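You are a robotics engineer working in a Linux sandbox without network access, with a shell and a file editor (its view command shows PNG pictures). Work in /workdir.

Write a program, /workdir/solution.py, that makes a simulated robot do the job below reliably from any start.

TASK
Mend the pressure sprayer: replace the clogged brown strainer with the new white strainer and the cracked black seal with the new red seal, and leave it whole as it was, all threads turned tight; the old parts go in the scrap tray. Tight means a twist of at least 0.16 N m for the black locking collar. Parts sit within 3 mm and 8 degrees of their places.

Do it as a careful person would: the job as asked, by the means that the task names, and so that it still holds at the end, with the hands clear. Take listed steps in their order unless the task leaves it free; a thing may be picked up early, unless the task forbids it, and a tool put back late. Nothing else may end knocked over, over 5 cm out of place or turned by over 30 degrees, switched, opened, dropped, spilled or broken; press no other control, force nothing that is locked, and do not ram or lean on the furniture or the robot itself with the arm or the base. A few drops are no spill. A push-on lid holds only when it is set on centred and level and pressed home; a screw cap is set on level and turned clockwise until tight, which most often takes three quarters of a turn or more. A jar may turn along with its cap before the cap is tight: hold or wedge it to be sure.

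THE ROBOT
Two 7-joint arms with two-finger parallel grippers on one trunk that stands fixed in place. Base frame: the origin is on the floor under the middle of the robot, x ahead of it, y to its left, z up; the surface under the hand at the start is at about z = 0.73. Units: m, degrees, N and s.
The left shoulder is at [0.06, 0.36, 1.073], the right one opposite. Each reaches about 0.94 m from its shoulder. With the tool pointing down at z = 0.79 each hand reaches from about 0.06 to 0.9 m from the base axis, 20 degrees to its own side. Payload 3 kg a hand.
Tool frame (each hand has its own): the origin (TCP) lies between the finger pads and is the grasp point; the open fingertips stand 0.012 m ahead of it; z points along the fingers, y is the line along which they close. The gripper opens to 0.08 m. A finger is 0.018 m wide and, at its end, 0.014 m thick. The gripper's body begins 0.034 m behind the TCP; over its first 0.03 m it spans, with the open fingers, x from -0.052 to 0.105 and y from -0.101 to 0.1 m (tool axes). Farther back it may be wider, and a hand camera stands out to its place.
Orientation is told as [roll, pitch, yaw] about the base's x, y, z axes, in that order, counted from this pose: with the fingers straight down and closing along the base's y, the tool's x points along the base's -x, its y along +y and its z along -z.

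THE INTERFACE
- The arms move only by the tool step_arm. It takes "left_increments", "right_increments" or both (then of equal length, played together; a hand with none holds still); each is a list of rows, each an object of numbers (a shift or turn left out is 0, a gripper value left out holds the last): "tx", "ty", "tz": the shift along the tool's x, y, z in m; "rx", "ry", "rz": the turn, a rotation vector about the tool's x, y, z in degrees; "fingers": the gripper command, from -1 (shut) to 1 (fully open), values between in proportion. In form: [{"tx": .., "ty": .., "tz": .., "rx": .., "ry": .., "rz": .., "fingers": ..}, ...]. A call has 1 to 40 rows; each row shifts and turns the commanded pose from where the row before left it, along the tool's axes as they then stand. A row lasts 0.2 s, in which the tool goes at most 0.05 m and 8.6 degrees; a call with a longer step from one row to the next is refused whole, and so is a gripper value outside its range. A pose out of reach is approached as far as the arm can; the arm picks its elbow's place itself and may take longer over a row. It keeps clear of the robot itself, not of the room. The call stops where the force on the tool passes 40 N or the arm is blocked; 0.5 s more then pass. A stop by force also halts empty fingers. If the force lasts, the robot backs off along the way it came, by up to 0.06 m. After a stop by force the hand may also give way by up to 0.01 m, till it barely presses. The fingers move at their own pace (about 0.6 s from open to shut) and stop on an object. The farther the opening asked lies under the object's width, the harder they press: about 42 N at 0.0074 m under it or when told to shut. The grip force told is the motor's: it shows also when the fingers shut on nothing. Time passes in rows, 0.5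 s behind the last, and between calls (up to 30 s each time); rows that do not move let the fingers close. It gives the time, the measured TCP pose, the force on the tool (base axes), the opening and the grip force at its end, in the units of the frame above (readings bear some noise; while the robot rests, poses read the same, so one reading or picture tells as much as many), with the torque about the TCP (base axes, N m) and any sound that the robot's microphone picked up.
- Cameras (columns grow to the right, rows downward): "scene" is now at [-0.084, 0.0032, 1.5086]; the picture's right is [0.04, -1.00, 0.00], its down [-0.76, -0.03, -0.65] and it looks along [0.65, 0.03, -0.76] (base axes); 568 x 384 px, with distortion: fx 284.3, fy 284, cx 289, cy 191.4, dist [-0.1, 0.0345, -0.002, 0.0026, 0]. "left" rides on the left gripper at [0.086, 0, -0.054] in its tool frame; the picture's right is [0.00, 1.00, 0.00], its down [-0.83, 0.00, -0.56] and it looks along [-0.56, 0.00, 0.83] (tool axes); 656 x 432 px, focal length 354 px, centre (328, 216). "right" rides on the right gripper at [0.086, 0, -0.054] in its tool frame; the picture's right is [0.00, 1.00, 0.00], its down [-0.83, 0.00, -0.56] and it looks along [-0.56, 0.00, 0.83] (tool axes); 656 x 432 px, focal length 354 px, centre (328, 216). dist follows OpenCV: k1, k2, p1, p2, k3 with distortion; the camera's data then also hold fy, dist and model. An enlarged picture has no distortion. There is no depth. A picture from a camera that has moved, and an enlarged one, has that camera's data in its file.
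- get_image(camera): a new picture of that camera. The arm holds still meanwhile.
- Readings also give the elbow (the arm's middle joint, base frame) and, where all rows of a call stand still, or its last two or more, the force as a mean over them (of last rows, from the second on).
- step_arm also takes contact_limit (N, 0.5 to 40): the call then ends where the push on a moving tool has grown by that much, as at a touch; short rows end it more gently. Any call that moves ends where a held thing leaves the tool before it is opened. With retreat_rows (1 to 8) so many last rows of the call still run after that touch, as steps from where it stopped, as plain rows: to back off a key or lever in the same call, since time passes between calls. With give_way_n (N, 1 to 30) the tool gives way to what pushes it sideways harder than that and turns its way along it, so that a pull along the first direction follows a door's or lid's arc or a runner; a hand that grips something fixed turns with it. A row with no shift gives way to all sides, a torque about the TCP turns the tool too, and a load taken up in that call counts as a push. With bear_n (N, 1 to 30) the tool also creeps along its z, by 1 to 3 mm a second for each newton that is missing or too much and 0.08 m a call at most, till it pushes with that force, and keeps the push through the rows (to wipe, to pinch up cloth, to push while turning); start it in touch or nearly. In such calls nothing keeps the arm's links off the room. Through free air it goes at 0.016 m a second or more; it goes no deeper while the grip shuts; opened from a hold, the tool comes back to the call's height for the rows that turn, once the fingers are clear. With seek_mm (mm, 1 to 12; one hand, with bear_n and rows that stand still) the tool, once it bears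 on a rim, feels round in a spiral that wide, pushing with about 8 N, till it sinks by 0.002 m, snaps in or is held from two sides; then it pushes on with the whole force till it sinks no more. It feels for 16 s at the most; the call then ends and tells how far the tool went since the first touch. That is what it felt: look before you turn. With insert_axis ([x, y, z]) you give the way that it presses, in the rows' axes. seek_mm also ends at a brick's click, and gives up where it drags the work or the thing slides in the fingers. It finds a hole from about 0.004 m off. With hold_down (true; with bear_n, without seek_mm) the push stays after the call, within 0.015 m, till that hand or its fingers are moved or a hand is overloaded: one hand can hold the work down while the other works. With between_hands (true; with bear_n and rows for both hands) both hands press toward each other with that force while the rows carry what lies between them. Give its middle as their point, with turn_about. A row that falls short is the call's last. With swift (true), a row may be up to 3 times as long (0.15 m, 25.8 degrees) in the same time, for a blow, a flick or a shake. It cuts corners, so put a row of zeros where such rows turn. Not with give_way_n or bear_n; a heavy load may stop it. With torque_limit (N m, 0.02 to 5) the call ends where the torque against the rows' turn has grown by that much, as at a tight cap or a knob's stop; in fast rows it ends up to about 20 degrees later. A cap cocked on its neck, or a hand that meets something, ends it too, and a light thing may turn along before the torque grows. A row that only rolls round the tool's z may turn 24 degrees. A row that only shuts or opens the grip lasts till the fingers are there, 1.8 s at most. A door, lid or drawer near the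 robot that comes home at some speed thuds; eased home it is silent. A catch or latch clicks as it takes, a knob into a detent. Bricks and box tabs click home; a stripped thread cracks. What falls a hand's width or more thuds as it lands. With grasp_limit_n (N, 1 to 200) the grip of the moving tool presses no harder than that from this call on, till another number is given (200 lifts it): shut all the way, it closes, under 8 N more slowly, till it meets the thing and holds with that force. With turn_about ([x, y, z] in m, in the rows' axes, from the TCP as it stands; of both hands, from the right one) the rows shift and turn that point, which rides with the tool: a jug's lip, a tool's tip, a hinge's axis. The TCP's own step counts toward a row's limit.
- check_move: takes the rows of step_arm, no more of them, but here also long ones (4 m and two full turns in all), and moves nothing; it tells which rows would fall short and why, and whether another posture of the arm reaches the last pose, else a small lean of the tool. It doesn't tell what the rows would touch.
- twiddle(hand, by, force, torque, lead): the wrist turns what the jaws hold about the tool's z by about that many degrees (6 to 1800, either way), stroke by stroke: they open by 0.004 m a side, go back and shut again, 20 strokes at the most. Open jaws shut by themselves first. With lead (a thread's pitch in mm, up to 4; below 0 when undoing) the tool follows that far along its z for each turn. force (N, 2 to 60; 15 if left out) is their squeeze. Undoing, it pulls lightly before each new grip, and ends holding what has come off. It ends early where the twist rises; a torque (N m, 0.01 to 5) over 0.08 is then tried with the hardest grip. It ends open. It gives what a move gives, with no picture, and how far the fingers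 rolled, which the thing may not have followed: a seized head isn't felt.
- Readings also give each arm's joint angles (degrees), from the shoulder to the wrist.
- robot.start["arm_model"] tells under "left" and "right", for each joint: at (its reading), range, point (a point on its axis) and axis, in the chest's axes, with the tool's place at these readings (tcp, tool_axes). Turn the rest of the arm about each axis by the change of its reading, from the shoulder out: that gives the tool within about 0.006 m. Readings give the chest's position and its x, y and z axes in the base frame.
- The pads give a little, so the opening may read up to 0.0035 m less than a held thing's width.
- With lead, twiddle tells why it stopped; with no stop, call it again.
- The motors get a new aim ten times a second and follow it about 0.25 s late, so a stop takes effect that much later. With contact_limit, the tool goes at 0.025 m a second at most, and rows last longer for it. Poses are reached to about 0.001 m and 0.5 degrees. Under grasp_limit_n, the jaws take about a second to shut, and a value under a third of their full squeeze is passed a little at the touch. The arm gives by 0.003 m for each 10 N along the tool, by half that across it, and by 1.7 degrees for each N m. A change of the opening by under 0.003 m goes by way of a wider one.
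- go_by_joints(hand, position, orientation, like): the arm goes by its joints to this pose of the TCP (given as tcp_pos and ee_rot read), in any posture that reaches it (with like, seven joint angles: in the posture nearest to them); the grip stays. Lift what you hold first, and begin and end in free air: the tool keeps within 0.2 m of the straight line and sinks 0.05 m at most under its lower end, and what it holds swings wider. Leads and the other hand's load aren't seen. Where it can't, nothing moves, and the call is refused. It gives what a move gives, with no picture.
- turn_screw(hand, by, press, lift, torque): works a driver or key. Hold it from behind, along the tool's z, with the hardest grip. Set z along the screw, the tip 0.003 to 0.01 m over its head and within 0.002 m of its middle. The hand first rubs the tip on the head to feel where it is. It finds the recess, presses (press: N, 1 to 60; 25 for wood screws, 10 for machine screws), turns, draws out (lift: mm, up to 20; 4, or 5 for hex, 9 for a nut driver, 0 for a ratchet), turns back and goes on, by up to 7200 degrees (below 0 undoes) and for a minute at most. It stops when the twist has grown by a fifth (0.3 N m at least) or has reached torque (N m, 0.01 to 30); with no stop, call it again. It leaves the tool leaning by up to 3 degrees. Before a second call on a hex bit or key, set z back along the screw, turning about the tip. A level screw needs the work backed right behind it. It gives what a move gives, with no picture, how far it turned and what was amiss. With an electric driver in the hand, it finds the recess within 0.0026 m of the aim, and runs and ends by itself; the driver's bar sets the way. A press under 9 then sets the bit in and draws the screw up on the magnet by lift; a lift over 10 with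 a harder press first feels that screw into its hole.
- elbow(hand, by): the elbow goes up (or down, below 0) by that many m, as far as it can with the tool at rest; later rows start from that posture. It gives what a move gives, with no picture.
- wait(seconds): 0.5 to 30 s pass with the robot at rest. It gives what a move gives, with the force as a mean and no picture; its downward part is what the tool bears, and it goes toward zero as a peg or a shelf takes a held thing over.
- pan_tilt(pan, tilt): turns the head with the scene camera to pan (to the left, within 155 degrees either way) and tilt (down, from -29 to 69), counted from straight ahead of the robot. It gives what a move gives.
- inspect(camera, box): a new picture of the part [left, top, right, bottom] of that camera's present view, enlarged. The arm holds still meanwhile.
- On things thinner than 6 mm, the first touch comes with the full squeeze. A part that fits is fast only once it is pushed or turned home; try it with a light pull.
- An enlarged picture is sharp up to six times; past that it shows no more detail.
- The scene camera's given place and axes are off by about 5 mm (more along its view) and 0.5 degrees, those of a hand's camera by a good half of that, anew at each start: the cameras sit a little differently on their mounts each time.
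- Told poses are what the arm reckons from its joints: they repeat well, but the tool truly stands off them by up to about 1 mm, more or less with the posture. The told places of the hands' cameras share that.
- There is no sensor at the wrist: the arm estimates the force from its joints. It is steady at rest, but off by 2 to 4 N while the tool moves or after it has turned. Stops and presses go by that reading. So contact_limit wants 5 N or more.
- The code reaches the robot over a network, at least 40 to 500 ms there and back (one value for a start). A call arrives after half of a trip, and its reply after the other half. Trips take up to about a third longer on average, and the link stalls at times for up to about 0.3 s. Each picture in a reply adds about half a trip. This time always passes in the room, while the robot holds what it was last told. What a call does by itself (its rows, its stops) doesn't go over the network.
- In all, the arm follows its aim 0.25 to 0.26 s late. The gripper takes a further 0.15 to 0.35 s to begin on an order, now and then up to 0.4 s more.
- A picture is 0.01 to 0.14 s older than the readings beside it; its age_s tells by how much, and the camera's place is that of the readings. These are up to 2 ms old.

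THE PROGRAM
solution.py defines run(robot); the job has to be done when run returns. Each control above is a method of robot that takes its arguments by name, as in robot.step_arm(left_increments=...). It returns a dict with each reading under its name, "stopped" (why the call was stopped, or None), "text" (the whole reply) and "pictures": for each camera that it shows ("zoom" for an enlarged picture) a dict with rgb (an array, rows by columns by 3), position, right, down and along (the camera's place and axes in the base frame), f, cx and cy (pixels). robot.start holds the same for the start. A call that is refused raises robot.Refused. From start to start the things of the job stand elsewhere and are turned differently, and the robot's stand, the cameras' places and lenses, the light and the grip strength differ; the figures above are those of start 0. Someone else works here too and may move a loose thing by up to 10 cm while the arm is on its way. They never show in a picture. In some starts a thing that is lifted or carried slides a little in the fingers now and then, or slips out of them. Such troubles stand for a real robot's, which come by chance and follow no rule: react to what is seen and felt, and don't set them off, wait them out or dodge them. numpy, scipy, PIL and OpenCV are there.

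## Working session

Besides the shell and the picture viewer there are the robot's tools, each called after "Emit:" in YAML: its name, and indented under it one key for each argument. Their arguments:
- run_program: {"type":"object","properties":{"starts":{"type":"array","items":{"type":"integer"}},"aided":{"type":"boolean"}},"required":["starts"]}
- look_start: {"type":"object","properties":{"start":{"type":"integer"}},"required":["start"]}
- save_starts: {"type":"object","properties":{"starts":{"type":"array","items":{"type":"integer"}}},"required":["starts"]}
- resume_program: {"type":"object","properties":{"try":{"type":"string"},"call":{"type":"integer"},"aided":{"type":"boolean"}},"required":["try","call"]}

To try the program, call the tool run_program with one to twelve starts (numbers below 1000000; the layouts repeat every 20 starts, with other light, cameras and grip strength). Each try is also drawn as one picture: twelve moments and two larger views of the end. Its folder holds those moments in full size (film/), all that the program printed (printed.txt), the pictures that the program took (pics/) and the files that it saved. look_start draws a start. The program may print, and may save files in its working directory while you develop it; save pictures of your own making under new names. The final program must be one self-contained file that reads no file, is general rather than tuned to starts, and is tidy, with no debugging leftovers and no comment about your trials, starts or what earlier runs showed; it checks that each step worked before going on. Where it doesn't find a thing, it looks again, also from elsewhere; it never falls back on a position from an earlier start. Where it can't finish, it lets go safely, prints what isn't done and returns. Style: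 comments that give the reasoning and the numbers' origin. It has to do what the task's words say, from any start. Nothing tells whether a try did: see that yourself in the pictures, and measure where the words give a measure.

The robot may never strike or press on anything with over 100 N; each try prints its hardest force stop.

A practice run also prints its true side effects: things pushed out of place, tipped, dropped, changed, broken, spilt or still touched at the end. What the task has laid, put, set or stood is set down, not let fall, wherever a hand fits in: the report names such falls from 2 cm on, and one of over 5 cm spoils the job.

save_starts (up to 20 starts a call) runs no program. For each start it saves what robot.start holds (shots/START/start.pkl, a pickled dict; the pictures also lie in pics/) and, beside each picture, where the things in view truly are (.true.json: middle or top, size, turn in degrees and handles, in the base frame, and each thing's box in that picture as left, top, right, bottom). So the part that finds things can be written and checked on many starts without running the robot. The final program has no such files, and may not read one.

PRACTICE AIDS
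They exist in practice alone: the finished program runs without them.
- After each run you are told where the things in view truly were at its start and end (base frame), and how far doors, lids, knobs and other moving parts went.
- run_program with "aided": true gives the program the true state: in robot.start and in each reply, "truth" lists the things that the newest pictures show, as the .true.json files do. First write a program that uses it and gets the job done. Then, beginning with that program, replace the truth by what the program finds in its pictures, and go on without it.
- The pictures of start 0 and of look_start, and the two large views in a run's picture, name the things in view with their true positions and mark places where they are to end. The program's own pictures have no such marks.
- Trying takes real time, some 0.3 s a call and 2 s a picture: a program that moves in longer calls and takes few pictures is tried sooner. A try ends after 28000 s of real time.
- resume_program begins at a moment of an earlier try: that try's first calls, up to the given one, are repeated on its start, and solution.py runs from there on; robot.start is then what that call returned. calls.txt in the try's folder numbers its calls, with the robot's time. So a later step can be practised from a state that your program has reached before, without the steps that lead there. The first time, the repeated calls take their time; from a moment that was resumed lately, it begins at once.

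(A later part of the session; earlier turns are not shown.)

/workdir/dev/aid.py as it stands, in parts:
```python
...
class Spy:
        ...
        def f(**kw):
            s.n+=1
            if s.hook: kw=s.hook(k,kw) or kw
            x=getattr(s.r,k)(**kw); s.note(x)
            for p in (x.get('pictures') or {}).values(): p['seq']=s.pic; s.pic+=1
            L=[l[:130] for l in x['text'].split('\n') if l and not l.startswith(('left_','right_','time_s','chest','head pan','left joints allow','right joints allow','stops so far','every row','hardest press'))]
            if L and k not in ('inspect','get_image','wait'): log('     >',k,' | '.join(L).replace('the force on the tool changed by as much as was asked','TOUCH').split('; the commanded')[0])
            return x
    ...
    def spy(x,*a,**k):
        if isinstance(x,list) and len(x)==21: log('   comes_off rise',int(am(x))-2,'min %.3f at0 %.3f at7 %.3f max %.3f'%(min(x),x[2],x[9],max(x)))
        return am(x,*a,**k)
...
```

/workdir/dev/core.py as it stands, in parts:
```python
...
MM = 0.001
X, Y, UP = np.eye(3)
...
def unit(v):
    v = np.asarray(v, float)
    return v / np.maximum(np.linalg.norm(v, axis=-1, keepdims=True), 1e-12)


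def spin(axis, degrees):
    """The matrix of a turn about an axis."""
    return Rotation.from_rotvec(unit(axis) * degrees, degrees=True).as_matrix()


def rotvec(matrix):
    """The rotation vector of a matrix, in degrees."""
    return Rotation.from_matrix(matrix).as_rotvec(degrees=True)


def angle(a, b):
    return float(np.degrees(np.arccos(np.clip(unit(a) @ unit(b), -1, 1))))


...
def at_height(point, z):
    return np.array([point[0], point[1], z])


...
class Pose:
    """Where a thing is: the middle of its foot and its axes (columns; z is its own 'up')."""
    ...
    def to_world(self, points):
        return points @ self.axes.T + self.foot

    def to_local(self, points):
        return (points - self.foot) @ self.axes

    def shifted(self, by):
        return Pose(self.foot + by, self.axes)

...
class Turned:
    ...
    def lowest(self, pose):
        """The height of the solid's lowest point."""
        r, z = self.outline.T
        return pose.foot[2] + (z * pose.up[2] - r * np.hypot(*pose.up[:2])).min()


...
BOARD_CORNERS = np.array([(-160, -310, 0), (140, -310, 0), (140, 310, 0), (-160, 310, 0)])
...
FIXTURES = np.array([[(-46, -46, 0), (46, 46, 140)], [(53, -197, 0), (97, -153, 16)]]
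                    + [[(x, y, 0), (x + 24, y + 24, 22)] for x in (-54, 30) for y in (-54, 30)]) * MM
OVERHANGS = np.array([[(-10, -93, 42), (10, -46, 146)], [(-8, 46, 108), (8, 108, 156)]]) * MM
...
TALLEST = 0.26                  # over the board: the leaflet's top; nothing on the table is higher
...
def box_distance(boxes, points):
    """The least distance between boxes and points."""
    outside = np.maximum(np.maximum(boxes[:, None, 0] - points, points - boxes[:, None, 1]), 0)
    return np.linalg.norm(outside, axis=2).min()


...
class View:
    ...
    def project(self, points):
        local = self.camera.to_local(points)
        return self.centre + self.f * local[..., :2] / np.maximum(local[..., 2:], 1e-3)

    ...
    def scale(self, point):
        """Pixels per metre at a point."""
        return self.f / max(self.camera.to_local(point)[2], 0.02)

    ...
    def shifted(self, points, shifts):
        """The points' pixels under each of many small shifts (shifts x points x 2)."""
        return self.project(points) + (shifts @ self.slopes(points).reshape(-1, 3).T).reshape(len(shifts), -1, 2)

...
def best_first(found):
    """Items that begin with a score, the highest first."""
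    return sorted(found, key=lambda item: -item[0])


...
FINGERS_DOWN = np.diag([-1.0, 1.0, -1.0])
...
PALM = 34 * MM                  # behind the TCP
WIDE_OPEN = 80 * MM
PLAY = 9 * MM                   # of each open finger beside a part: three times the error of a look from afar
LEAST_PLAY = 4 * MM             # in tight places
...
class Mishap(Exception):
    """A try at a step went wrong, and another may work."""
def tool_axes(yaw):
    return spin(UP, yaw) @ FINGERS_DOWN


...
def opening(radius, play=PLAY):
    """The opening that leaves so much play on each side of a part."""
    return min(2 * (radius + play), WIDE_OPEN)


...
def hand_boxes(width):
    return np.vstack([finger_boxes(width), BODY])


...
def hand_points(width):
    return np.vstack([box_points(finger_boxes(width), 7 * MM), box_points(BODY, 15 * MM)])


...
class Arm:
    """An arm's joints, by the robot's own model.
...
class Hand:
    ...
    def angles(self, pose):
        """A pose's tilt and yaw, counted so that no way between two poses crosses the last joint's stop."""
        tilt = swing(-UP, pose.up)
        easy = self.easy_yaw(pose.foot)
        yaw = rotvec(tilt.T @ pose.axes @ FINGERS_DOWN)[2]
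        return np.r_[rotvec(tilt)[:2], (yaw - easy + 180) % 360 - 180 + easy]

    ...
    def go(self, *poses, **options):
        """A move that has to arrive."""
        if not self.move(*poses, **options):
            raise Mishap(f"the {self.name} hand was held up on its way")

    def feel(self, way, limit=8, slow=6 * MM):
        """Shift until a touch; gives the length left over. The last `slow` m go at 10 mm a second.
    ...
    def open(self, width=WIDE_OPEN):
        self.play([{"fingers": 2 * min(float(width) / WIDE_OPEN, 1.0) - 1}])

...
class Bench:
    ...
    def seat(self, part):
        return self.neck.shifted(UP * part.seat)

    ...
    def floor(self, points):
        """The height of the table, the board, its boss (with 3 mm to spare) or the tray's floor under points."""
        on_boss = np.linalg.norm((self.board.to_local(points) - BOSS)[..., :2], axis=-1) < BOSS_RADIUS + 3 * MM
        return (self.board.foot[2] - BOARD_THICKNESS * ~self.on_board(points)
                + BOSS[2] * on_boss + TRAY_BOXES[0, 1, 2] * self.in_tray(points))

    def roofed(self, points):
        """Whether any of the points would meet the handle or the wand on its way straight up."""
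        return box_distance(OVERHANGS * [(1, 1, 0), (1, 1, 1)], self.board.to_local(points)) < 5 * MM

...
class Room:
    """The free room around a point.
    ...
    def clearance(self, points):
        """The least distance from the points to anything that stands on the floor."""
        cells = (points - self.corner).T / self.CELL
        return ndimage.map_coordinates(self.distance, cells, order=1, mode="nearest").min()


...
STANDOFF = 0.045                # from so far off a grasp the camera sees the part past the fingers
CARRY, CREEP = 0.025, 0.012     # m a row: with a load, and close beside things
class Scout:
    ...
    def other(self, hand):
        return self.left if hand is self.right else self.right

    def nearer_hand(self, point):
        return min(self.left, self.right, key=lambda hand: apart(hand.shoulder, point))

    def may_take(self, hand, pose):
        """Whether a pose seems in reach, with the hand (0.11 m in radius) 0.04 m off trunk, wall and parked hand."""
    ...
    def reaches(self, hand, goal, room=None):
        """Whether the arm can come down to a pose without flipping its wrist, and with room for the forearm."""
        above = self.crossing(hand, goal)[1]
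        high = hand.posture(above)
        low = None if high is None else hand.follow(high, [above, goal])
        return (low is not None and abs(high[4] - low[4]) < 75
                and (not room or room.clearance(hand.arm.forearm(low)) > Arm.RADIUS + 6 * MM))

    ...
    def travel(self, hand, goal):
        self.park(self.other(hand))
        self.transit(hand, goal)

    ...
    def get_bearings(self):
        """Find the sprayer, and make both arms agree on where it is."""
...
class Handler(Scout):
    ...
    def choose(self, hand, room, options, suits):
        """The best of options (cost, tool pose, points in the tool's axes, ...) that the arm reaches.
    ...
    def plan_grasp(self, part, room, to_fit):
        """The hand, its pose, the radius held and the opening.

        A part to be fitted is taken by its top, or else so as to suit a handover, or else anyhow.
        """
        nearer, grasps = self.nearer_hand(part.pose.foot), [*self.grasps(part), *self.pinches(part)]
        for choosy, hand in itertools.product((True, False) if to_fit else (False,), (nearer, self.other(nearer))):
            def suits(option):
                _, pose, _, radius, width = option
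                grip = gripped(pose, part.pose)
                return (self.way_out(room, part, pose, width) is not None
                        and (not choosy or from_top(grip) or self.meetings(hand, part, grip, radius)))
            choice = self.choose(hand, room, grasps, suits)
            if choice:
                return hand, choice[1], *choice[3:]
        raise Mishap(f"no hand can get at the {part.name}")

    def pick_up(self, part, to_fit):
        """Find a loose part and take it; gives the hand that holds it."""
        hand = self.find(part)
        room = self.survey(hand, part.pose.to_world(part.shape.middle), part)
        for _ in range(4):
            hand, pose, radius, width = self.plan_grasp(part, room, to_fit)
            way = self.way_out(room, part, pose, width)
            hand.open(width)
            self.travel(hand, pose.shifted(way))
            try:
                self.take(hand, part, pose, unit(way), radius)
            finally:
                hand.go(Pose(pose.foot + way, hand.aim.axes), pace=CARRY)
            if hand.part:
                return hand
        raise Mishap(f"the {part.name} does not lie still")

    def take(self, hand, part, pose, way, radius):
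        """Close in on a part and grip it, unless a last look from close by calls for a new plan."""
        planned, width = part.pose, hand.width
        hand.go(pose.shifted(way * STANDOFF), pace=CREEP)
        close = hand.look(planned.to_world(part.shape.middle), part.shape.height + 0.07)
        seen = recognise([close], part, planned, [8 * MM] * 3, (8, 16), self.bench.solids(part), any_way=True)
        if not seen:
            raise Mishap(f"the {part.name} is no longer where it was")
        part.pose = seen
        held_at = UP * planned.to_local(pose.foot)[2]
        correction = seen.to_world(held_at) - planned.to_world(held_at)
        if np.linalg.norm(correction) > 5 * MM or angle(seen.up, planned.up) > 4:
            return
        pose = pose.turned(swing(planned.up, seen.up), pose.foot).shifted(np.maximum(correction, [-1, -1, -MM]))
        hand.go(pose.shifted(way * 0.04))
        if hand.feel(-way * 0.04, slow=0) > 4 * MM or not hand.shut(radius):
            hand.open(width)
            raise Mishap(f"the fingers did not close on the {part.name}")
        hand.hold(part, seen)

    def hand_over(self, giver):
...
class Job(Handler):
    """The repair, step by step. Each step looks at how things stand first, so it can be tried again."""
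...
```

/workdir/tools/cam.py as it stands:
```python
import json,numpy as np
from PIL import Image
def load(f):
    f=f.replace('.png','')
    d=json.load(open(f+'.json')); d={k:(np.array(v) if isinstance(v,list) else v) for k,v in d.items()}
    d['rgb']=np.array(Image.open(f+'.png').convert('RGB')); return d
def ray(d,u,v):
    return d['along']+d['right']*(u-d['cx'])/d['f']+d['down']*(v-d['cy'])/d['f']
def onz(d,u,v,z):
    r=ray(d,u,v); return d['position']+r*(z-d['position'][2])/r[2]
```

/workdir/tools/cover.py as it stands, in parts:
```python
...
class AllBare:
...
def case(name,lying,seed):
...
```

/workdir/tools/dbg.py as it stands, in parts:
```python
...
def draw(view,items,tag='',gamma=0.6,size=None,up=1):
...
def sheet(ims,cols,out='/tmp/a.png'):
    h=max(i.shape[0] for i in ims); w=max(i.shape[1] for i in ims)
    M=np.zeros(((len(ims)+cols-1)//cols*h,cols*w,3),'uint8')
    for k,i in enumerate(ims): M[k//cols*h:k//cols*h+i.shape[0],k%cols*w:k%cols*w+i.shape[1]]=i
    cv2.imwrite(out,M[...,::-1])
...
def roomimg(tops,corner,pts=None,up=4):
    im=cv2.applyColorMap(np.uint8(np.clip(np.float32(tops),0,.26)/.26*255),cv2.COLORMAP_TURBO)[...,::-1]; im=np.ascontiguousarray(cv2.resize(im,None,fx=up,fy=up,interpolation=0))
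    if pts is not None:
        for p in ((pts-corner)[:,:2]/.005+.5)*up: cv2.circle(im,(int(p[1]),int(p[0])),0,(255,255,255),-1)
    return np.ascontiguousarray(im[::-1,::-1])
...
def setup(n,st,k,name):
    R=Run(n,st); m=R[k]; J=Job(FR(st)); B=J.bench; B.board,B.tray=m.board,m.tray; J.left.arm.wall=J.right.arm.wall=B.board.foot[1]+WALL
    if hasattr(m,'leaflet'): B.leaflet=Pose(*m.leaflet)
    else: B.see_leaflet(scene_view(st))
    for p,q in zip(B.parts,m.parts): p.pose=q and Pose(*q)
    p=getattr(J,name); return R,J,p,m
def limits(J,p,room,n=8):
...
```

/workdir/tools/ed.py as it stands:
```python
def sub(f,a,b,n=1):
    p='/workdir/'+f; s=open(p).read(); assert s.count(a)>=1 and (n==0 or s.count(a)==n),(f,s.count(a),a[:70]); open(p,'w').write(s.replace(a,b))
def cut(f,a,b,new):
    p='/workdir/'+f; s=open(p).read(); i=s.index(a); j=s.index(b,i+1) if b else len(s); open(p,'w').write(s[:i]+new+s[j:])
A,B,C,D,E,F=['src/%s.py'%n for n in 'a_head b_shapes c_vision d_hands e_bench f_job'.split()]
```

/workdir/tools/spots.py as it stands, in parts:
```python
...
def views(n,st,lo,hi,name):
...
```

View /workdir/runs/039_start141/film.png

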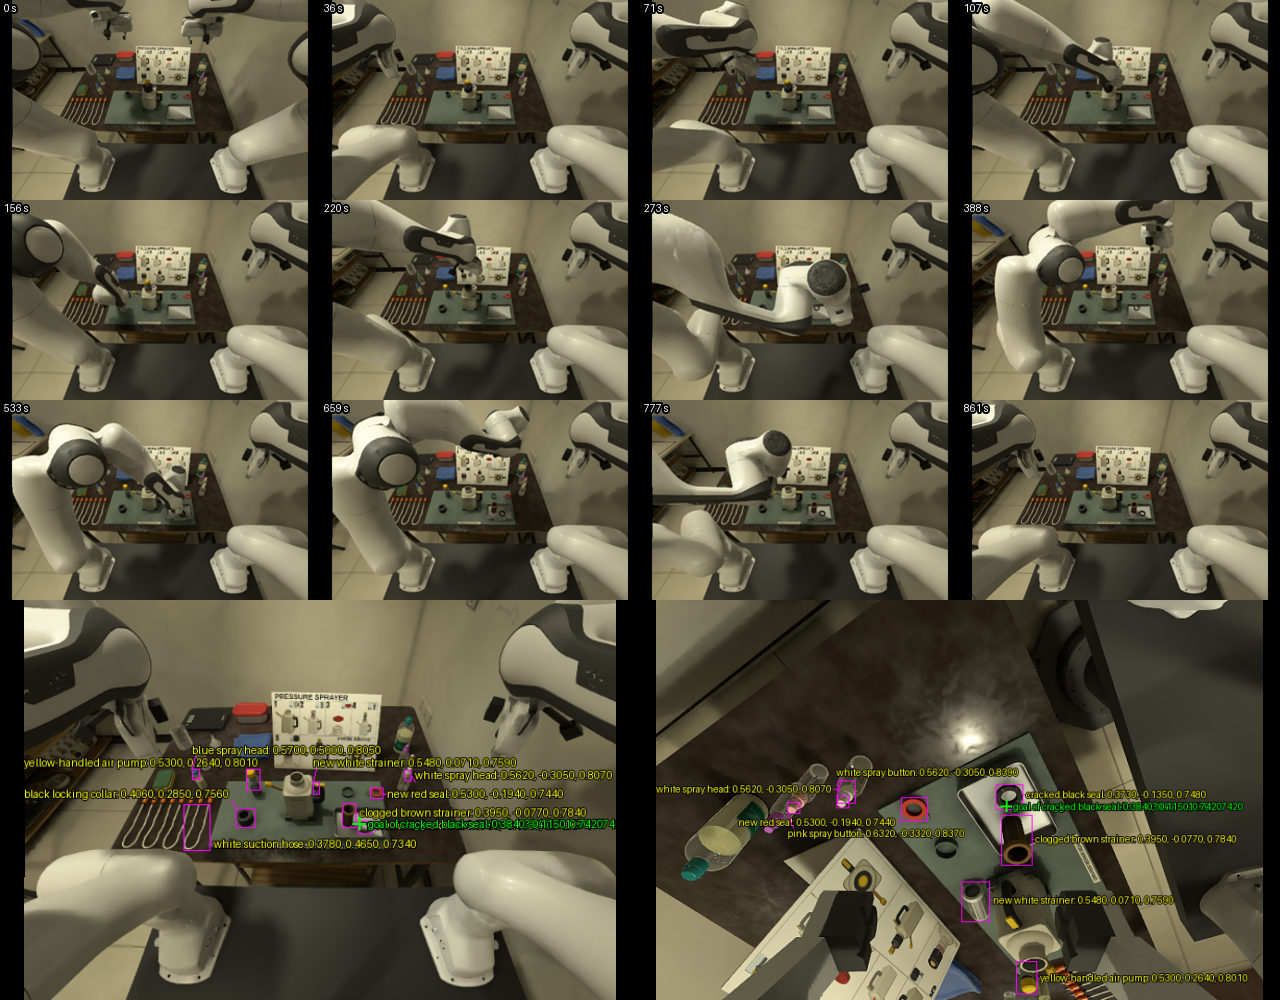

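```bash
cd /workdir && sed -n 138,150p runs/039_start141/log.txt | cut -c1-190; grep -c "no longer where it was" runs/0[23]*/printed.txt | grep -v ":0" | tr '\n' ' '; grep -h "take new strainer" runs/032_start141/log.txt runs/037_start141/log.txt | cut -c1-170; ./py - <<'EOF'
import sys; sys.path.insert(0,'tools')
from dbg import *
ims=[]
for st,k,name in ((141,141,'new_strainer'),(144,83,'old_seal'),(144,187,'new_seal')):
    R,J,p,m=setup(39,st,k,name)
    c=p.pose.to_world(p.shape.middle)
    room=Room(J.bench,m.views,c,p)
    print(st,name,(c-J.bench.board.foot)/MM,p.pose.up,'leaflet',J.bench.leaflet.foot/MM, rotvec(J.bench.leaflet.axes))
    limits(J,p,room,5)
    v=m.views[0]
    u=v.project(c[None])[0].astype(int); s=int(v.scale(c)*0.16)
    im=draw(v,[])
    im=cv2.copyMakeBorder(im,s,s,s,s,0)[u[1]:u[1]+2*s,u[0]:u[0]+2*s]
    ims.append(cv2.resize(im,(330,330),interpolation=cv2.INTER_CUBIC))
    ims.append(cv2.resize(roomimg(room.tops,room.corner,p.pose.to_world(p.skin))[110:374,110:374],(330,330),interpolation=0))
sheet(ims[::2]+ims[1::2],3)
EOF
```

```text
#361 543s    fit r94 see_tray TRAY 0.55 [-70.2 -206.1 -175.9] tilt 0.00
#364 546s    fit r95 see_tray TRAY 1.00 [-70.9 -205.3 -176.0] tilt 0.00
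#366 550s    rec r96 is_scrapped old strainer OK 1.00 sc 0.71 tint 0.98 [-60.6 -161.6 -171.3] tilt 3.87 err [-0.1 2.8 1.2] ttilt 0
#366 550s install new strainer
#366 550s pick_up new strainer
#366 550s find new strainer
#369 554s    rec r97 shown new strainer OK 0.75 sc 0.76 0.62 0.76 0.59 tint 0.98 [87.4 -25.2 -176.1] tilt 4.14 err [-2.2 -2.0 0.5] ttilt 0
#372 557s    rec r101 shown new strainer OK 0.91 sc 0.68 0.47 0.24 0.30 tint 0.98 [92.0 -21.4 -175.9] tilt 0.27 err [0.1 -0.4 0.8] ttilt 0
#372 557s    fit r105 look_for STRAINER 0.88 [92.1 -21.1 -175.2] tilt 0.15
#381 569s    fit r106 leaflet_face LEAFLET 0.97 [208.9 -83.7 -183.6] tilt 0.00
#381 569s    choose r107 left cost 7.00 clear 15.50 [-1.9 19.9 -174.1] [93.1 -21.2 87.1] [23.0 64.0]
#384 580s take left new strainer
#386 581s    rec r110 take new strainer NO 0.32 sc 0.11 0.14 0.19 0.15 tint 0.63 [42.4 -30.8 -138.1] tilt 70.00 err [-10.7 -9.3 31.6] ttilt 87
runs/020_start38/printed.txt:1 runs/020_start49/printed.txt:3 runs/020_start53/printed.txt:2 runs/023_start64/printed.txt:1 runs/024_start70/printed.txt:2 runs/025_start97/printed.txt:1 runs/025_start98/printed.txt:1 runs/028_start100/printed.txt:1 runs/028_start111/printed.txt:1 runs/029_start114/printed.txt:1 runs/029_start118/printed.txt:1 runs/029_start120/printed.txt:1 runs/032_start143/printed.txt:1 runs/032_start151/printed.txt:1 runs/034_start171/printed.txt:1 runs/035_start221/printed.txt:5 runs/037_start150/printed.txt:1 runs/037_start156/printed.txt:1 runs/039_start141/printed.txt:1 #231 344s    rec r65 take new strainer OK 0.88 sc 0.59 0.49 tint 0.82 [91.7 -21.0 -176.1] tilt 0.46 
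#366 549s    rec r107 take new strainer OK 0.88 sc 0.60 0.50 0.21 0.23 tint 0.85 [92.6 -21.2 -175.7] tilt 0.36 err [0.5 0.0 1.1] ttilt 0
141 new_strainer [ 91.7  -18.91  22.04] [-0.27 -0.96  0.04] leaflet [215. -85.  -8.] [-0.   -0.   -2.01]
12.4 cost 32.5 [  -1.   27. -143.] pt [-10. -54.  12.] world [60. 52. 37.] ['f66+', 'f64+'] None
7.7 cost 30.7 [   5.   19. -144.] pt [-32. -73. -60.] world [ 56.  48. 111.] ['f41+', 'f42+'] None
7.2 cost 31.9 [  -1.   27. -143.] pt [-10. -54.  12.] world [56. 38. 37.] ['f63+', 'f60+'] None
6.8 cost 33.5 [  -7.   35. -142.] pt [-10. -54.  12.] world [56. 37. 40.] ['f87+', 'f64-'] None
6.1 cost 28.8 [ 52.  24. -65.] pt [-52. -22. -75.] world [  99. -150.   21.] ['f53+', 'x'] None
144 old_seal [ 80.87 -61.33   6.08] [-0.  0.  1.] leaflet [ 205. -130.   -8.] [-0. -0. 10.]
-3.7 cost 6.7 [   4.    9. -208.] pt [ 32.  29. -60.] world [ 108. -108.   69.] ['f5-', 'f8+'] None
-3.7 cost 11.7 [   4.    9. -208.] pt [ 32.  29. -60.] world [ 108. -108.   69.] ['f5-', 'f8+'] None
-3.7 cost 21.6 [   7.   13. -208.] pt [ 12.  44. -60.] world [  85. -112.   71.] ['f17+', 'f15+'] None
-3.7 cost 16.6 [   7.   13. -208.] pt [ 12.  44. -60.] world [  85. -112.   71.] ['f17+', 'f15+'] None
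-3.7 cost 10.4 [   7.   13. -208.] pt [ 12.  44. -60.] world [  85. -112.   71.] ['f17+', 'f15+'] None
144 new_seal [ 73.49 -86.51  12.96] [-0.17 -0.5   0.85] leaflet [ 205. -130.   -8.] [-0. -0. 10.]
-2.7 cost 32.7 [ 30. -10. 101.] pt [ 12.  87. -34.] world [ -14. -127.   29.] ['x', 'f39+'] None
-2.7 cost 21.5 [ 30. -10. 101.] pt [ 12.  87. -34.] world [ -15. -125.   29.] ['x', 'f38+'] None
-2.8 cost 21.3 [ 50. -11. -92.] pt [-52.  -7. -52.] world [  58. -161.   15.] ['f33+', 'x'] None
-2.8 cost 26.3 [ 50. -11. -92.] pt [-52.  -7. -52.] world [  58. -161.   15.] ['f33+', 'x'] None
-2.9 cost 27.1 [ 50.  -5. -76.] pt [  0. -87. -34.] world [ -13. -127.   27.] ['f45+', 'x'] None
```

View /tmp/a.png

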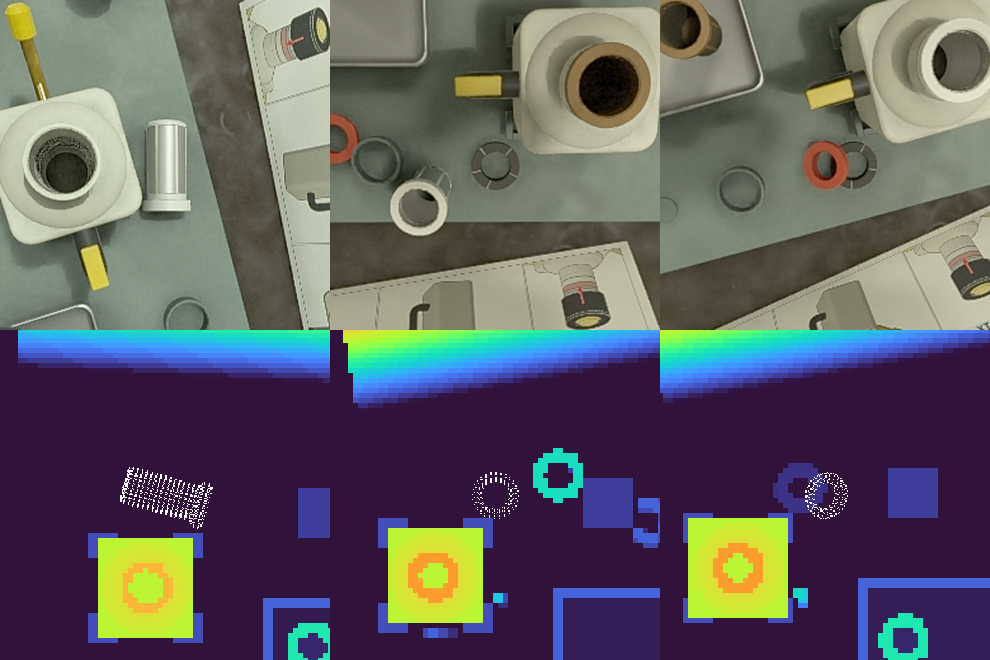

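```bash
cd /workdir && for r in 023_start64 028_start100 029_start114 029_start118 029_start120 032_start143 032_start151 034_start171 037_start150 037_start156; do echo -n "$r: "; grep -B1 "no longer where it was" runs/$r/log.txt | head -1 | cut -c1-170; done; grep -n "^38[0-6] " runs/039_start141/calls.txt; python3 - <<'EOF'
import numpy as np
np.set_printoptions(precision=3,suppress=True,linewidth=170)
T=np.load('/workdir/runs/039_start141/track.npy')
for r in T[(T[:,0]>=380)&(T[:,0]<=386)]: print(r[:15])
EOF
```

```text
023_start64: #275 499s    rec r95 take new seal NO 0.13 sc 0.12 0.09 tint 0.01 [45.2 -206.0 -185.3] tilt 15.32 err [19.8 61.5 -9.3] ttilt 0
028_start100: #363 545s    rec r105 take new strainer NO 0.20 sc 0.13 0.25 tint 0.09 [104.9 -122.5 -105.0] tilt 168.83 
029_start114: #347 471s    rec r130 take collar NO 0.15 sc 0.09 0.10 tint 0.22 [-6.8 239.6 -134.8] tilt 169.11 
029_start118: #278 426s    rec r96 take new seal NO 0.09 sc 0.12 0.10 tint 0.01 [87.1 -321.1 -185.3] tilt 33.44 
029_start120: #399 607s    rec r140 take collar NO 0.27 sc 0.08 0.11 tint 0.25 [-37.2 232.8 -130.0] tilt 159.11 
032_start143: #347 528s    rec r129 take collar NO 0.05 sc 0.06 0.05 tint 0.01 [-40.7 230.9 -179.7] tilt 4.25 
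032_start151: #349 501s    rec r130 take collar NO 0.20 sc 0.07 0.12 tint 0.15 [4.6 233.1 -132.6] tilt 166.35 
034_start171: #349 508s    rec r130 take collar NO 0.11 sc 0.07 0.09 tint 0.01 [3.4 235.0 -130.6] tilt 163.64 
037_start150: #432 644s    rec r175 take collar NO 0.08 sc 0.04 0.06 0.03 0.06 tint 0.02 [-49.0 260.3 -155.5] tilt 94.72 err [80.6 62.3 0.8] ttilt 0
037_start156: #657 956s    rec r264 take old seal NO 0.24 sc 0.12 0.13 0.11 0.23 tint 0.02 [90.9 -59.6 -173.8] tilt 43.12 err [8.5 64.6 0.0] ttilt 0
380:380 568.9 s wait
381:381 569.1 s inspect
382:382 573.9 s step_arm
383:383 578.5 s go_by_joints
384:384 580.1 s step_arm
385:385 581.4 s wait
386:386 581.6 s inspect
[380.    568.9     0.627   0.117   1.097   0.308   0.281   1.27   17.     38.2     2.1    57.8    12.6   116.4     3.   ]
[382.    573.9     0.627   0.117   1.097   0.308   0.281   1.27   17.     38.2     2.1    57.8    12.6   116.4     3.   ]
[ 383.     578.5      0.548    0.069    1.045    0.206    0.291    1.357   23.      15.1      4.7    100.6      9.8     81.6   -149.3  ]
[ 384.     580.1      0.548    0.069    0.87     0.257    0.263    1.314   25.2     27.7      2.8    109.1     11.1     60.6   -153.2  ]
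[ 385.     581.4      0.548    0.069    0.87     0.257    0.263    1.314   25.2     27.7      2.8    109.1     11.      60.5   -153.2  ]
```

```bash
cd /workdir && cp -r src /tmp/src_039 && cat tools/cover.py; grep -n "def \|^class " src/a_head.py | cut -c1-110
```

```text
import os; os.environ['OMP_NUM_THREADS']=os.environ['OPENBLAS_NUM_THREADS']='1'
from dbg import *
from multiprocessing import Pool
cv2.setNumThreads(1)
class AllBare:
    def bare(s): return np.ones((4,4),'float32')
    def sees(s,p): return np.ones(len(p),bool)
    def project(s,p): return np.ones((len(p),2))
SB=int(sys.argv[1]) if len(sys.argv)>1 and __name__=='__main__' else 0
def case(name,lying,seed):
    rng=np.random.default_rng(seed)
    J=Job(FR(3)); B=J.bench; B.board=Pose([.505,.14,.738]); B.tray=Pose(B.board.foot+[-.072,-.205,0],spin(UP,90)); J.right.arm.wall=.14+WALL; J.setbacks=SB
    B.leaflet_face=lambda v:Pose(B.board.foot+[.215,-.08,-.008]).to_world(LEAFLET_FACE)
    if name!='collar': J.collar.pose=Pose(B.board.foot+[-.05,.235,0])
    if name not in('collar','pump'): J.pump.pose=B.stand
    p=getattr(J,name)
    while 1:
        ax=p.attitudes[int(rng.integers(2,38)) if lying else int(rng.integers(2))]
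        m=B.board.foot+[rng.uniform(-.13,.13),rng.uniform(-.22,.22),0]; m[2]=B.floor(m); pose=Pose(-ax@p.shape.middle,ax); pose=pose.shifted(m-UP*p.shape.lowest(pose)); P=pose.to_world(p.skin)
        if box_distance(np.vstack([FIXTURES,OVERHANGS]),B.board.to_local(P))>0 and np.hypot(*(P-B.stand.foot)[:,:2].T).min()>.018 and box_distance(TRAY_BOXES[1:],B.tray.to_local(P))>0 and (name=='collar' or np.hypot(*(P-J.collar.pose.foot)[:,:2].T).min()>.029): break
    p.pose=pose; return J,p,Room(B,[AllBare()],m,p),P
def one(a):
    J,p,room,P=case(*a); B=J.bench; t0=time.time()
    try: h,g,*r=J.plan_grasp(p,room,False); ok=1
    except Mishap: ok=0
    return ok,P-B.board.foot,time.time()-t0
if __name__=='__main__':
  ims=[]
  with Pool(4) as pool:
    for name,lying in (('new_seal',0),('collar',0),('collar',1),('new_strainer',1),('pump',1)):
        res=pool.map(one,[(name,lying,s) for s in range(60)]); print(name,lying,'%.2f'%np.mean([r[0] for r in res]),'t %.1f'%max(r[2] for r in res),flush=True)
        im=np.zeros((320,500,3),'uint8'); f=lambda p:(int(250-p[1]*900),int(160-p[0]*900))
        for lo,hi in np.vstack([FIXTURES,OVERHANGS]): cv2.rectangle(im,f(lo),f(hi),(255,255,255))
        cv2.rectangle(im,f([-.132,-.29]),f([-.012,-.12]),(255,255,255))
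        for ok,P,_ in res:
            cv2.polylines(im,[cv2.convexHull(np.array([f(p) for p in P]))],True,(0,70,0) if ok else (255,60,60))
        ims.append(im)
  sheet(ims,3)
29:def unit(v):
34:def spin(axis, degrees):
39:def rotvec(matrix):
44:def angle(a, b):
48:def across(axis):
54:def swing(a, b):
60:def at_height(point, z):
64:def apart(a, b):
69:class Pose:
72:    def __init__(self, foot, axes=None):
77:    def up(self):
80:    def at(self, height):
83:    def to_world(self, points):
86:    def to_local(self, points):
89:    def shifted(self, by):
92:    def turned(self, turn, about):
95:    def inverse(self):
98:    def __matmul__(self, inner):
102:class Turned:
109:    def __init__(self, outline, faint=()):
119:    def hides(self, points, eye):
141:    def edges(self, eye):
160:    def skin(self, low=-1.0, high=1.0, spacing=5 * MM):
171:    def lowest(self, pose):
177:class Frame:
180:    def __init__(self, lines, spacing):
189:    def edges(self, _eye):
```

```bash
cd /workdir/tools && python3 - <<'EOF'
from ed import *
sub(F,'''        """The hand, its pose, the radius held and the opening.

''','''        """The hand, its pose, the radius held and the opening; or None.

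''')
sub(F,'''                return hand, choice[1], *choice[3:]
        raise Mishap(f"no hand can get at the {part.name}")
''','''                return hand, choice[1], *choice[3:]
        return None

    def shoves(self, part, room):
        """The ways to push a part along the floor, as (cost, tool pose, the points that the hand sweeps, shift).

        It is best off where the hand's body, 0.1 m each way, and the open fingers, 0.05 m, have room.
        """
        bench, skin, middle = self.bench, part.pose.to_world(part.skin), part.pose.to_world(part.shape.middle)
        touching = min(room.clearance(skin), 0) - MM
        for side, length in itertools.product(range(0, 360, 15), (0.05, 0.09)):
            way = spin(UP, side) @ X
            steps, end = np.arange(length, -MM, -0.01)[:, None] * way, middle + length * way
            if room.clearance(np.vstack(skin + steps[:, None])) < touching or not bench.lets_slide(middle, end):
                continue
            cramped = 0.15 - min(room.clearance(end + [UP * 0.06]), 0.1) - min(room.clearance(end[None]), 0.05)
            behind = middle + way * (((skin - middle) @ way).min() - 0.022)     # the shut fingers span 32 mm
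            for yaw, tilt, lean in itertools.product(range(side, side + 360, 90), (-25, 0, 25), range(-45, 46, 15)):
                pose = Pose(behind, tool_axes(yaw) @ spin(X, tilt) @ spin(Y, lean)) @ Pose(-UP * 8 * MM)
                swept = np.vstack(pose.to_world(hand_points(NEARLY_SHUT)) + np.r_[steps[::2], [0 * way]][:, None])
                rise = max(0.0, (bench.floor(swept) - swept[:, 2]).max() + 2 * MM)
                swept, pose = pose.to_local(swept), pose.shifted(UP * rise)
                if rise < 0.012 and box_distance(hand_boxes(NEARLY_SHUT), pose.to_local(skin)) > 3 * MM:
                    yield 0.2 * cramped + rise + 0.1 * MM * angle(pose.up, -UP), pose, swept, length * way

    def shove(self, part, room):
        """Push a part that no hand can get around out into the open, if the fingers can get behind it."""
        nearer, shoves = self.nearer_hand(part.pose.foot), list(self.shoves(part, room))
        for hand in (nearer, self.other(nearer)):
            choice = self.choose(hand, room, shoves, lambda option: not self.bench.roofed(option[1].to_world(option[2])))
            if choice:
                _, pose, _, shift = choice
                hand.open(NEARLY_SHUT)
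                self.travel(hand, pose.shifted(UP * STANDOFF))
                if hand.feel(-UP * STANDOFF) < 4 * MM:
                    hand.feel(shift, limit=6)
                part.pose = part.pose.shifted(at_height(hand.aim.foot - pose.foot, 0))
                hand.go(hand.aim.shifted(-0.1 * shift), hand.aim.shifted(UP * TALLEST - 0.1 * shift), pace=CARRY)
                hand.open()
                return
''')
sub(F,'''            hand, pose, radius, width = self.plan_grasp(part, room, to_fit)
''','''            plan = self.plan_grasp(part, room, to_fit)
            if not plan:
                if self.setbacks > 1:       # by then the full survey has had its turn
                    self.shove(part, room)
                raise Mishap(f"no hand can get at the {part.name}")
            hand, pose, radius, width = plan
''')
sub(D,'''WIDE_OPEN = 80 * MM
''','''WIDE_OPEN, NEARLY_SHUT = 80 * MM, 4 * MM
''')
sub(E,'''    def roofed(self, points):''','''    def lets_slide(self, start, end):
        """Whether a part's way leads up no step, and ends well short of the table's edge at the board's front."""
        return self.floor(end) <= self.floor(start) and self.board.to_local(end)[0] > BOARD_CORNERS[0, 0] * MM + 0.04

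    def roofed(self, points):''')
EOF
cd /workdir; cat > tools/shove.py <<'EOF'
from cover import *
def plan(J,p,room):
    t=time.time(); S=list(J.shoves(p,room)); n=J.nearer_hand(p.pose.foot)
    for h in (n,J.other(n)):
        c=J.choose(h,room,S,lambda o:not J.bench.roofed(o[1].to_world(o[2])))
        if c: return h,c,time.time()-t,len(S)
    return None
def one(a):
    J,p,room,P=case(*a); B=J.bench; J.setbacks=2; way=[]
    for k in range(3):
        if J.plan_grasp(p,room,False): return k,P-B.board.foot,way
        r=plan(J,p,room)
        if not r: break
        way.append(r[1][3]); p.pose=p.pose.shifted(r[1][3]-unit(r[1][3])*.012)
        p.pose=p.pose.shifted(UP*(B.floor(p.pose.to_world(p.shape.middle))-p.shape.lowest(p.pose)))
        room=Room(B,[AllBare()],p.pose.to_world(p.shape.middle),p)
    return -1,P-B.board.foot,way
if __name__=='__main__':
  ims=[]
  with Pool(2) as pool:
    for name,lying in (('new_seal',0),('collar',0),('collar',1),('new_strainer',1),('pump',1)):
        t=time.time(); res=pool.map(one,[(name,lying,s) for s in range(60)],1); print(name,lying,{k:sum(r[0]==k for r in res) for k in (0,1,2,-1)},'t %.0f'%(time.time()-t),flush=True)
        im=np.zeros((250,400,3),'uint8'); f=lambda p:(int(200-p[1]*700),int(130-p[0]*700))
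        for lo,hi in np.vstack([FIXTURES,OVERHANGS]): cv2.rectangle(im,f(lo),f(hi),(255,255,255))
        cv2.rectangle(im,f([-.132,-.29]),f([-.012,-.12]),(255,255,255))
        for ok,P,way in res:
            if ok==0: continue
            col=(0,200,0) if ok>0 else (255,60,60)
            cv2.polylines(im,[cv2.convexHull(np.array([f(p) for p in P]))],True,col); c=P.mean(0)
            for w in way: cv2.arrowedLine(im,f(c),f(c+w),col); c=c+w
        ims.append(im)
  sheet(ims,3)
EOF
timeout 560 ./py tools/shove.py
```

```text
new_seal 0 {0: 51, 1: 0, 2: 0, -1: 9} t 66
collar 0 {0: 58, 1: 0, 2: 0, -1: 2} t 74
collar 1 {0: 58, 1: 2, 2: 0, -1: 0} t 89
new_strainer 1 {0: 53, 1: 0, 2: 0, -1: 7} t 106
pump 1 {0: 58, 1: 1, 2: 0, -1: 1} t 79
```

View /tmp/a.png

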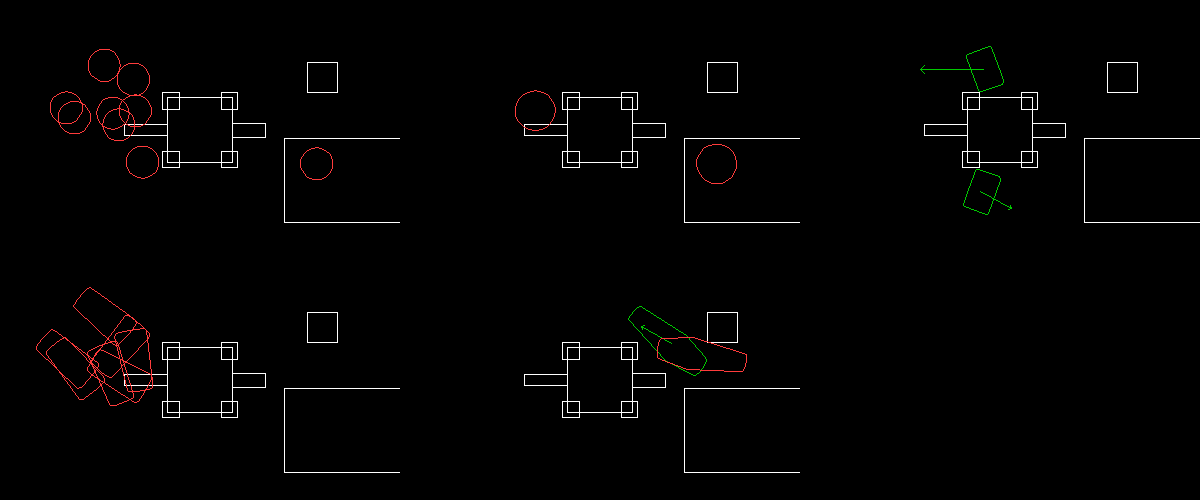

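```bash
cd /workdir && cat > /tmp/t_sh.py <<'EOF'
import sys; sys.path.insert(0,'tools')
from shove import *
def why(J,p,room,n=3):
    S=list(J.shoves(p,room)); N=J.bench.board.foot
    out=best_first([(room.clearance(pose.to_world(pts)),c,pose,pts,sh) for c,pose,pts,sh in S])
    print('  options',len(S),'clear',sum(o[0]>2*MM for o in out))
    for d,c,pose,pts,sh in out[:n]:
        print('   %.1f cost %.1f'%(d/MM,c/MM),J.left.angles(pose).round(),(sh/MM).round(),'roof',J.bench.roofed(pose.to_world(pts)),J.bench.roofed(pose.to_world(hand_points(NEARLY_SHUT))),[J.may_take(h,pose) and J.reaches(h,pose,room) for h in (J.left,J.right)])
    r=plan(J,p,room); print('  ->',r and (r[0].name,r[0].angles(r[1][1]).round(),(r[1][3]/MM).round(),'%.1fs'%r[2]))
if __name__=='__main__':
  for n,st,k,name in ((39,141,141,'new_strainer'),(39,144,83,'old_seal'),(39,144,187,'new_seal'),(37,141,64,'old_seal')):
    R,J,p,m=setup(n,st,k,name)
    room=Room(J.bench,m.views,p.pose.to_world(p.shape.middle),p); print(st,name); why(J,p,room)
EOF
./py /tmp/t_sh.py
```

```text
141 new_strainer
  options 1158 clear 3
   4.9 cost 19.9 [ -20.   21. -198.] [-13. -48.   0.] roof False False [np.True_, np.False_]
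   4.9 cost 12.6 [ -20.   21. -198.] [-23. -87.   0.] roof False False [np.True_, np.False_]
   4.5 cost 18.3 [23. 31.  7.] [ 0. 50.  0.] roof False False [np.True_, np.True_]
  -> ('left', array([ -20.,   21., -198.]), array([-23., -87.,   0.]), '3.5s')
144 old_seal
  options 748 clear 0
   -4.5 cost 15.8 [  15.   26. -210.] [25. 43.  0.] roof False False [np.True_, np.True_]
   -4.5 cost 10.2 [  11.   11. -225.] [35. 35.  0.] roof True True [np.False_, np.True_]
   -4.5 cost 24.3 [ -20.   21. -198.] [13. 48.  0.] roof False False [np.True_, np.False_]
  -> None
144 new_seal
  options 364 clear 0
   -8.1 cost 25.0 [  38.    6. -218.] [ 35. -35.   0.] roof True True [np.True_, np.True_]
   -8.1 cost 22.7 [  38.    6. -218.] [ 64. -64.   0.] roof True True [np.True_, np.True_]
   -8.7 cost 23.7 [-8. 29. 15.] [-48. -13.   0.] roof True False [np.True_, np.False_]
  -> None
141 old_seal
  options 1105 clear 0
   -8.2 cost 17.1 [   6.   38. -232.] [-35. -35.   0.] roof False False [np.False_, np.False_]
   -8.9 cost 18.2 [15. 24. 87.] [-50.   0.   0.] roof True False [np.False_, np.False_]
   -9.6 cost 18.2 [24. 30. 98.] [-48. -13.   0.] roof True False [np.False_, np.False_]
  -> None
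```

```bash
cd /workdir && cp /tmp/src_039/*.py src/ && grep -c "shove" src/*.py; grep -c "pinches" src/f_job.py
```

```text
src/a_head.py:0
src/b_shapes.py:0
src/c_vision.py:0
src/d_hands.py:0
src/e_bench.py:0
src/f_job.py:0
2
```

Emit:
save_starts:
  starts: [141]

```text
shots/141: start.pkl, pics/000_scene.true.json, pics/000_right.true.json, pics/000_left.true.json
```

```bash
cd /workdir && python3 - <<'EOF'
import pickle, numpy as np
s=pickle.load(open('shots/141/start.pkl','rb'))
def plain(x):
    if isinstance(x,dict): return {k:plain(v) for k,v in x.items()}
    if isinstance(x,(list,tuple)): return [plain(v) for v in x]
    return x.tolist() if hasattr(x,'tolist') else x
first={k:plain(v) for k,v in s.items() if k not in('pictures','text')}
open('dev/exp_pinch.py','w').write('''

FIRST=%r
def INJECT(spy):
    start=dict(spy.wait(seconds=0.5))
    start['pictures']={c:spy.get_image(camera=c)['pictures'][c] for c in ('scene','left','right')}
    spy.start=start
    _ai=Arm.__init__
    def ai(self,start,name,tool):
        turn=Rotation.from_euler("xyz",FIRST[name+"_ee_rot"],degrees=True).as_matrix()
        _ai(self,FIRST,name,Pose(FIRST[name+"_tcp_pos"],turn@FINGERS_DOWN))
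    Arm.__init__=ai
def _steps(self):
    def begin():
        self.get_bearings()
        for p in self.order: p.pose=self.bench.seat(p); p.brought=p.taken=True
        self.old_seal.taken=self.old_strainer.taken=True
    return [("begin",begin),("tray",self.check_tray)]
Job.steps=_steps
'''%first)
EOF
./mk dev/exp_pinch.py
```

```text
2225 /workdir/solution.py
```

Emit:
resume_program:
  try: "037_start141"
  call: 1132

```text
start 141: the program ran to its end; ended at 2655 s after 499 calls; force stops 0; side effects: none; picture: runs/041_start141/film.png
truly, at the start (base frame, m): new white strainer middle [0.547, 0.069, 0.78], turned -125.0 degrees; new red seal middle [0.53, -0.194, 0.744], turned -56.0 degrees; yellow-handled air pump middle [0.455, 0.09, 0.917], turned -90.0 degrees; black locking collar middle [0.455, 0.09, 0.922], turned -90.0 degrees; scrap tray top [0.383, -0.115, 0.742], turned -90.0 degrees; white spray button middle [0.562, -0.305, 0.839], slid to -0.0 (shut 0.0, open 0.005); white spray head middle [0.562, -0.305, 0.807], turned 70.0 degrees; pink spray button middle [0.632, -0.332, 0.837], slid to -0.0 (shut 0.0, open 0.005); purple spray button middle [0.689, -0.323, 0.837], slid to -0.0 (shut 0.0, open 0.005); pink spray head middle [0.632, -0.332, 0.805], turned -140.0 degrees; flip lid of the solution bottle middle [0.794, -0.339, 0.893], turned to -0.0 degrees (shut 0.0, open 150.0); purple spray head middle [0.689, -0.323, 0.805], turned -30.0 degrees; teal cap middle [0.794, -0.339, 0.883], turned 160.0 degrees; white-topped spray bottle middle [0.562, -0.305, 0.777], turned 70.0 degrees; dip tube of the white head middle [0.562, -0.301, 0.756], turned to -0.1 degrees (shut -32.0, open 32.0); blue spray button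 middle [0.57, 0.5, 0.837], slid to -0.0 (shut 0.0, open 0.005)
truly, at the end (base frame, m): yellow-handled air pump middle [0.454, 0.09, 0.917], turned 11.0 degrees; black locking collar middle [0.455, 0.09, 0.922], turned -6.0 degrees; clogged brown strainer middle [0.383, -0.074, 0.784], turned -133.0 degrees; cracked black seal middle [0.385, -0.135, 0.765], turned -120.0 degrees; scrap tray top [0.383, -0.115, 0.742], turned -90.0 degrees; white spray button middle [0.562, -0.305, 0.839], slid to -0.0 (shut 0.0, open 0.005); white spray head middle [0.562, -0.305, 0.807], turned 70.0 degrees; blue spray button middle [0.57, 0.5, 0.837], slid to -0.0 (shut 0.0, open 0.005); blue spray head middle [0.57, 0.5, 0.805], turned 0.0 degrees; white suction hose middle [0.378, 0.465, 0.734]; pink spray button middle [0.632, -0.332, 0.837], slid to -0.0 (shut 0.0, open 0.005)
truly, parts that move: white spray button slides from 0 (shut) to 5 (open) mm: -0 at the start, -0 to -0 on the way, -0 at the end; pink spray button slides from 0 (shut) to 5 (open) mm: -0 at the start, -0 to -0 on the way, -0 at the end; purple spray button slides from 0 (shut) to 5 (open) mm: -0 at the start, -0 to -0 on the way, -0 at the end; flip lid of the solution bottle turns from 0 (shut) to 150 (open) degrees: -0 at the start, -0 to -0 on the way, -0 at the end; dip tube of the white head turns from -32 (shut) to 32 (open) degrees: -0.1 at the start, -0.1 to -0.1 on the way, -0.1 at the end; blue spray button slides from 0 (shut) to 5 (open) mm: -0 at the start, -0 to -0 on the way, -0 at the end; dip tube of the green head turns from -32 (shut) to 32 (open) degrees: -0.1 at the start, -0.1 to -0.1 on the way, -0.1 at the end; green spray button slides from 0 (shut) to 5 (open) mm: -0 at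 the start, -0 to -0 on the way, -0 at the end
Setback: the old seal was not found.
Setback: the old seal was not found.
Setback: no hand can get at the old seal.
The sprayer is mended and the old parts are in the scrap tray.
```

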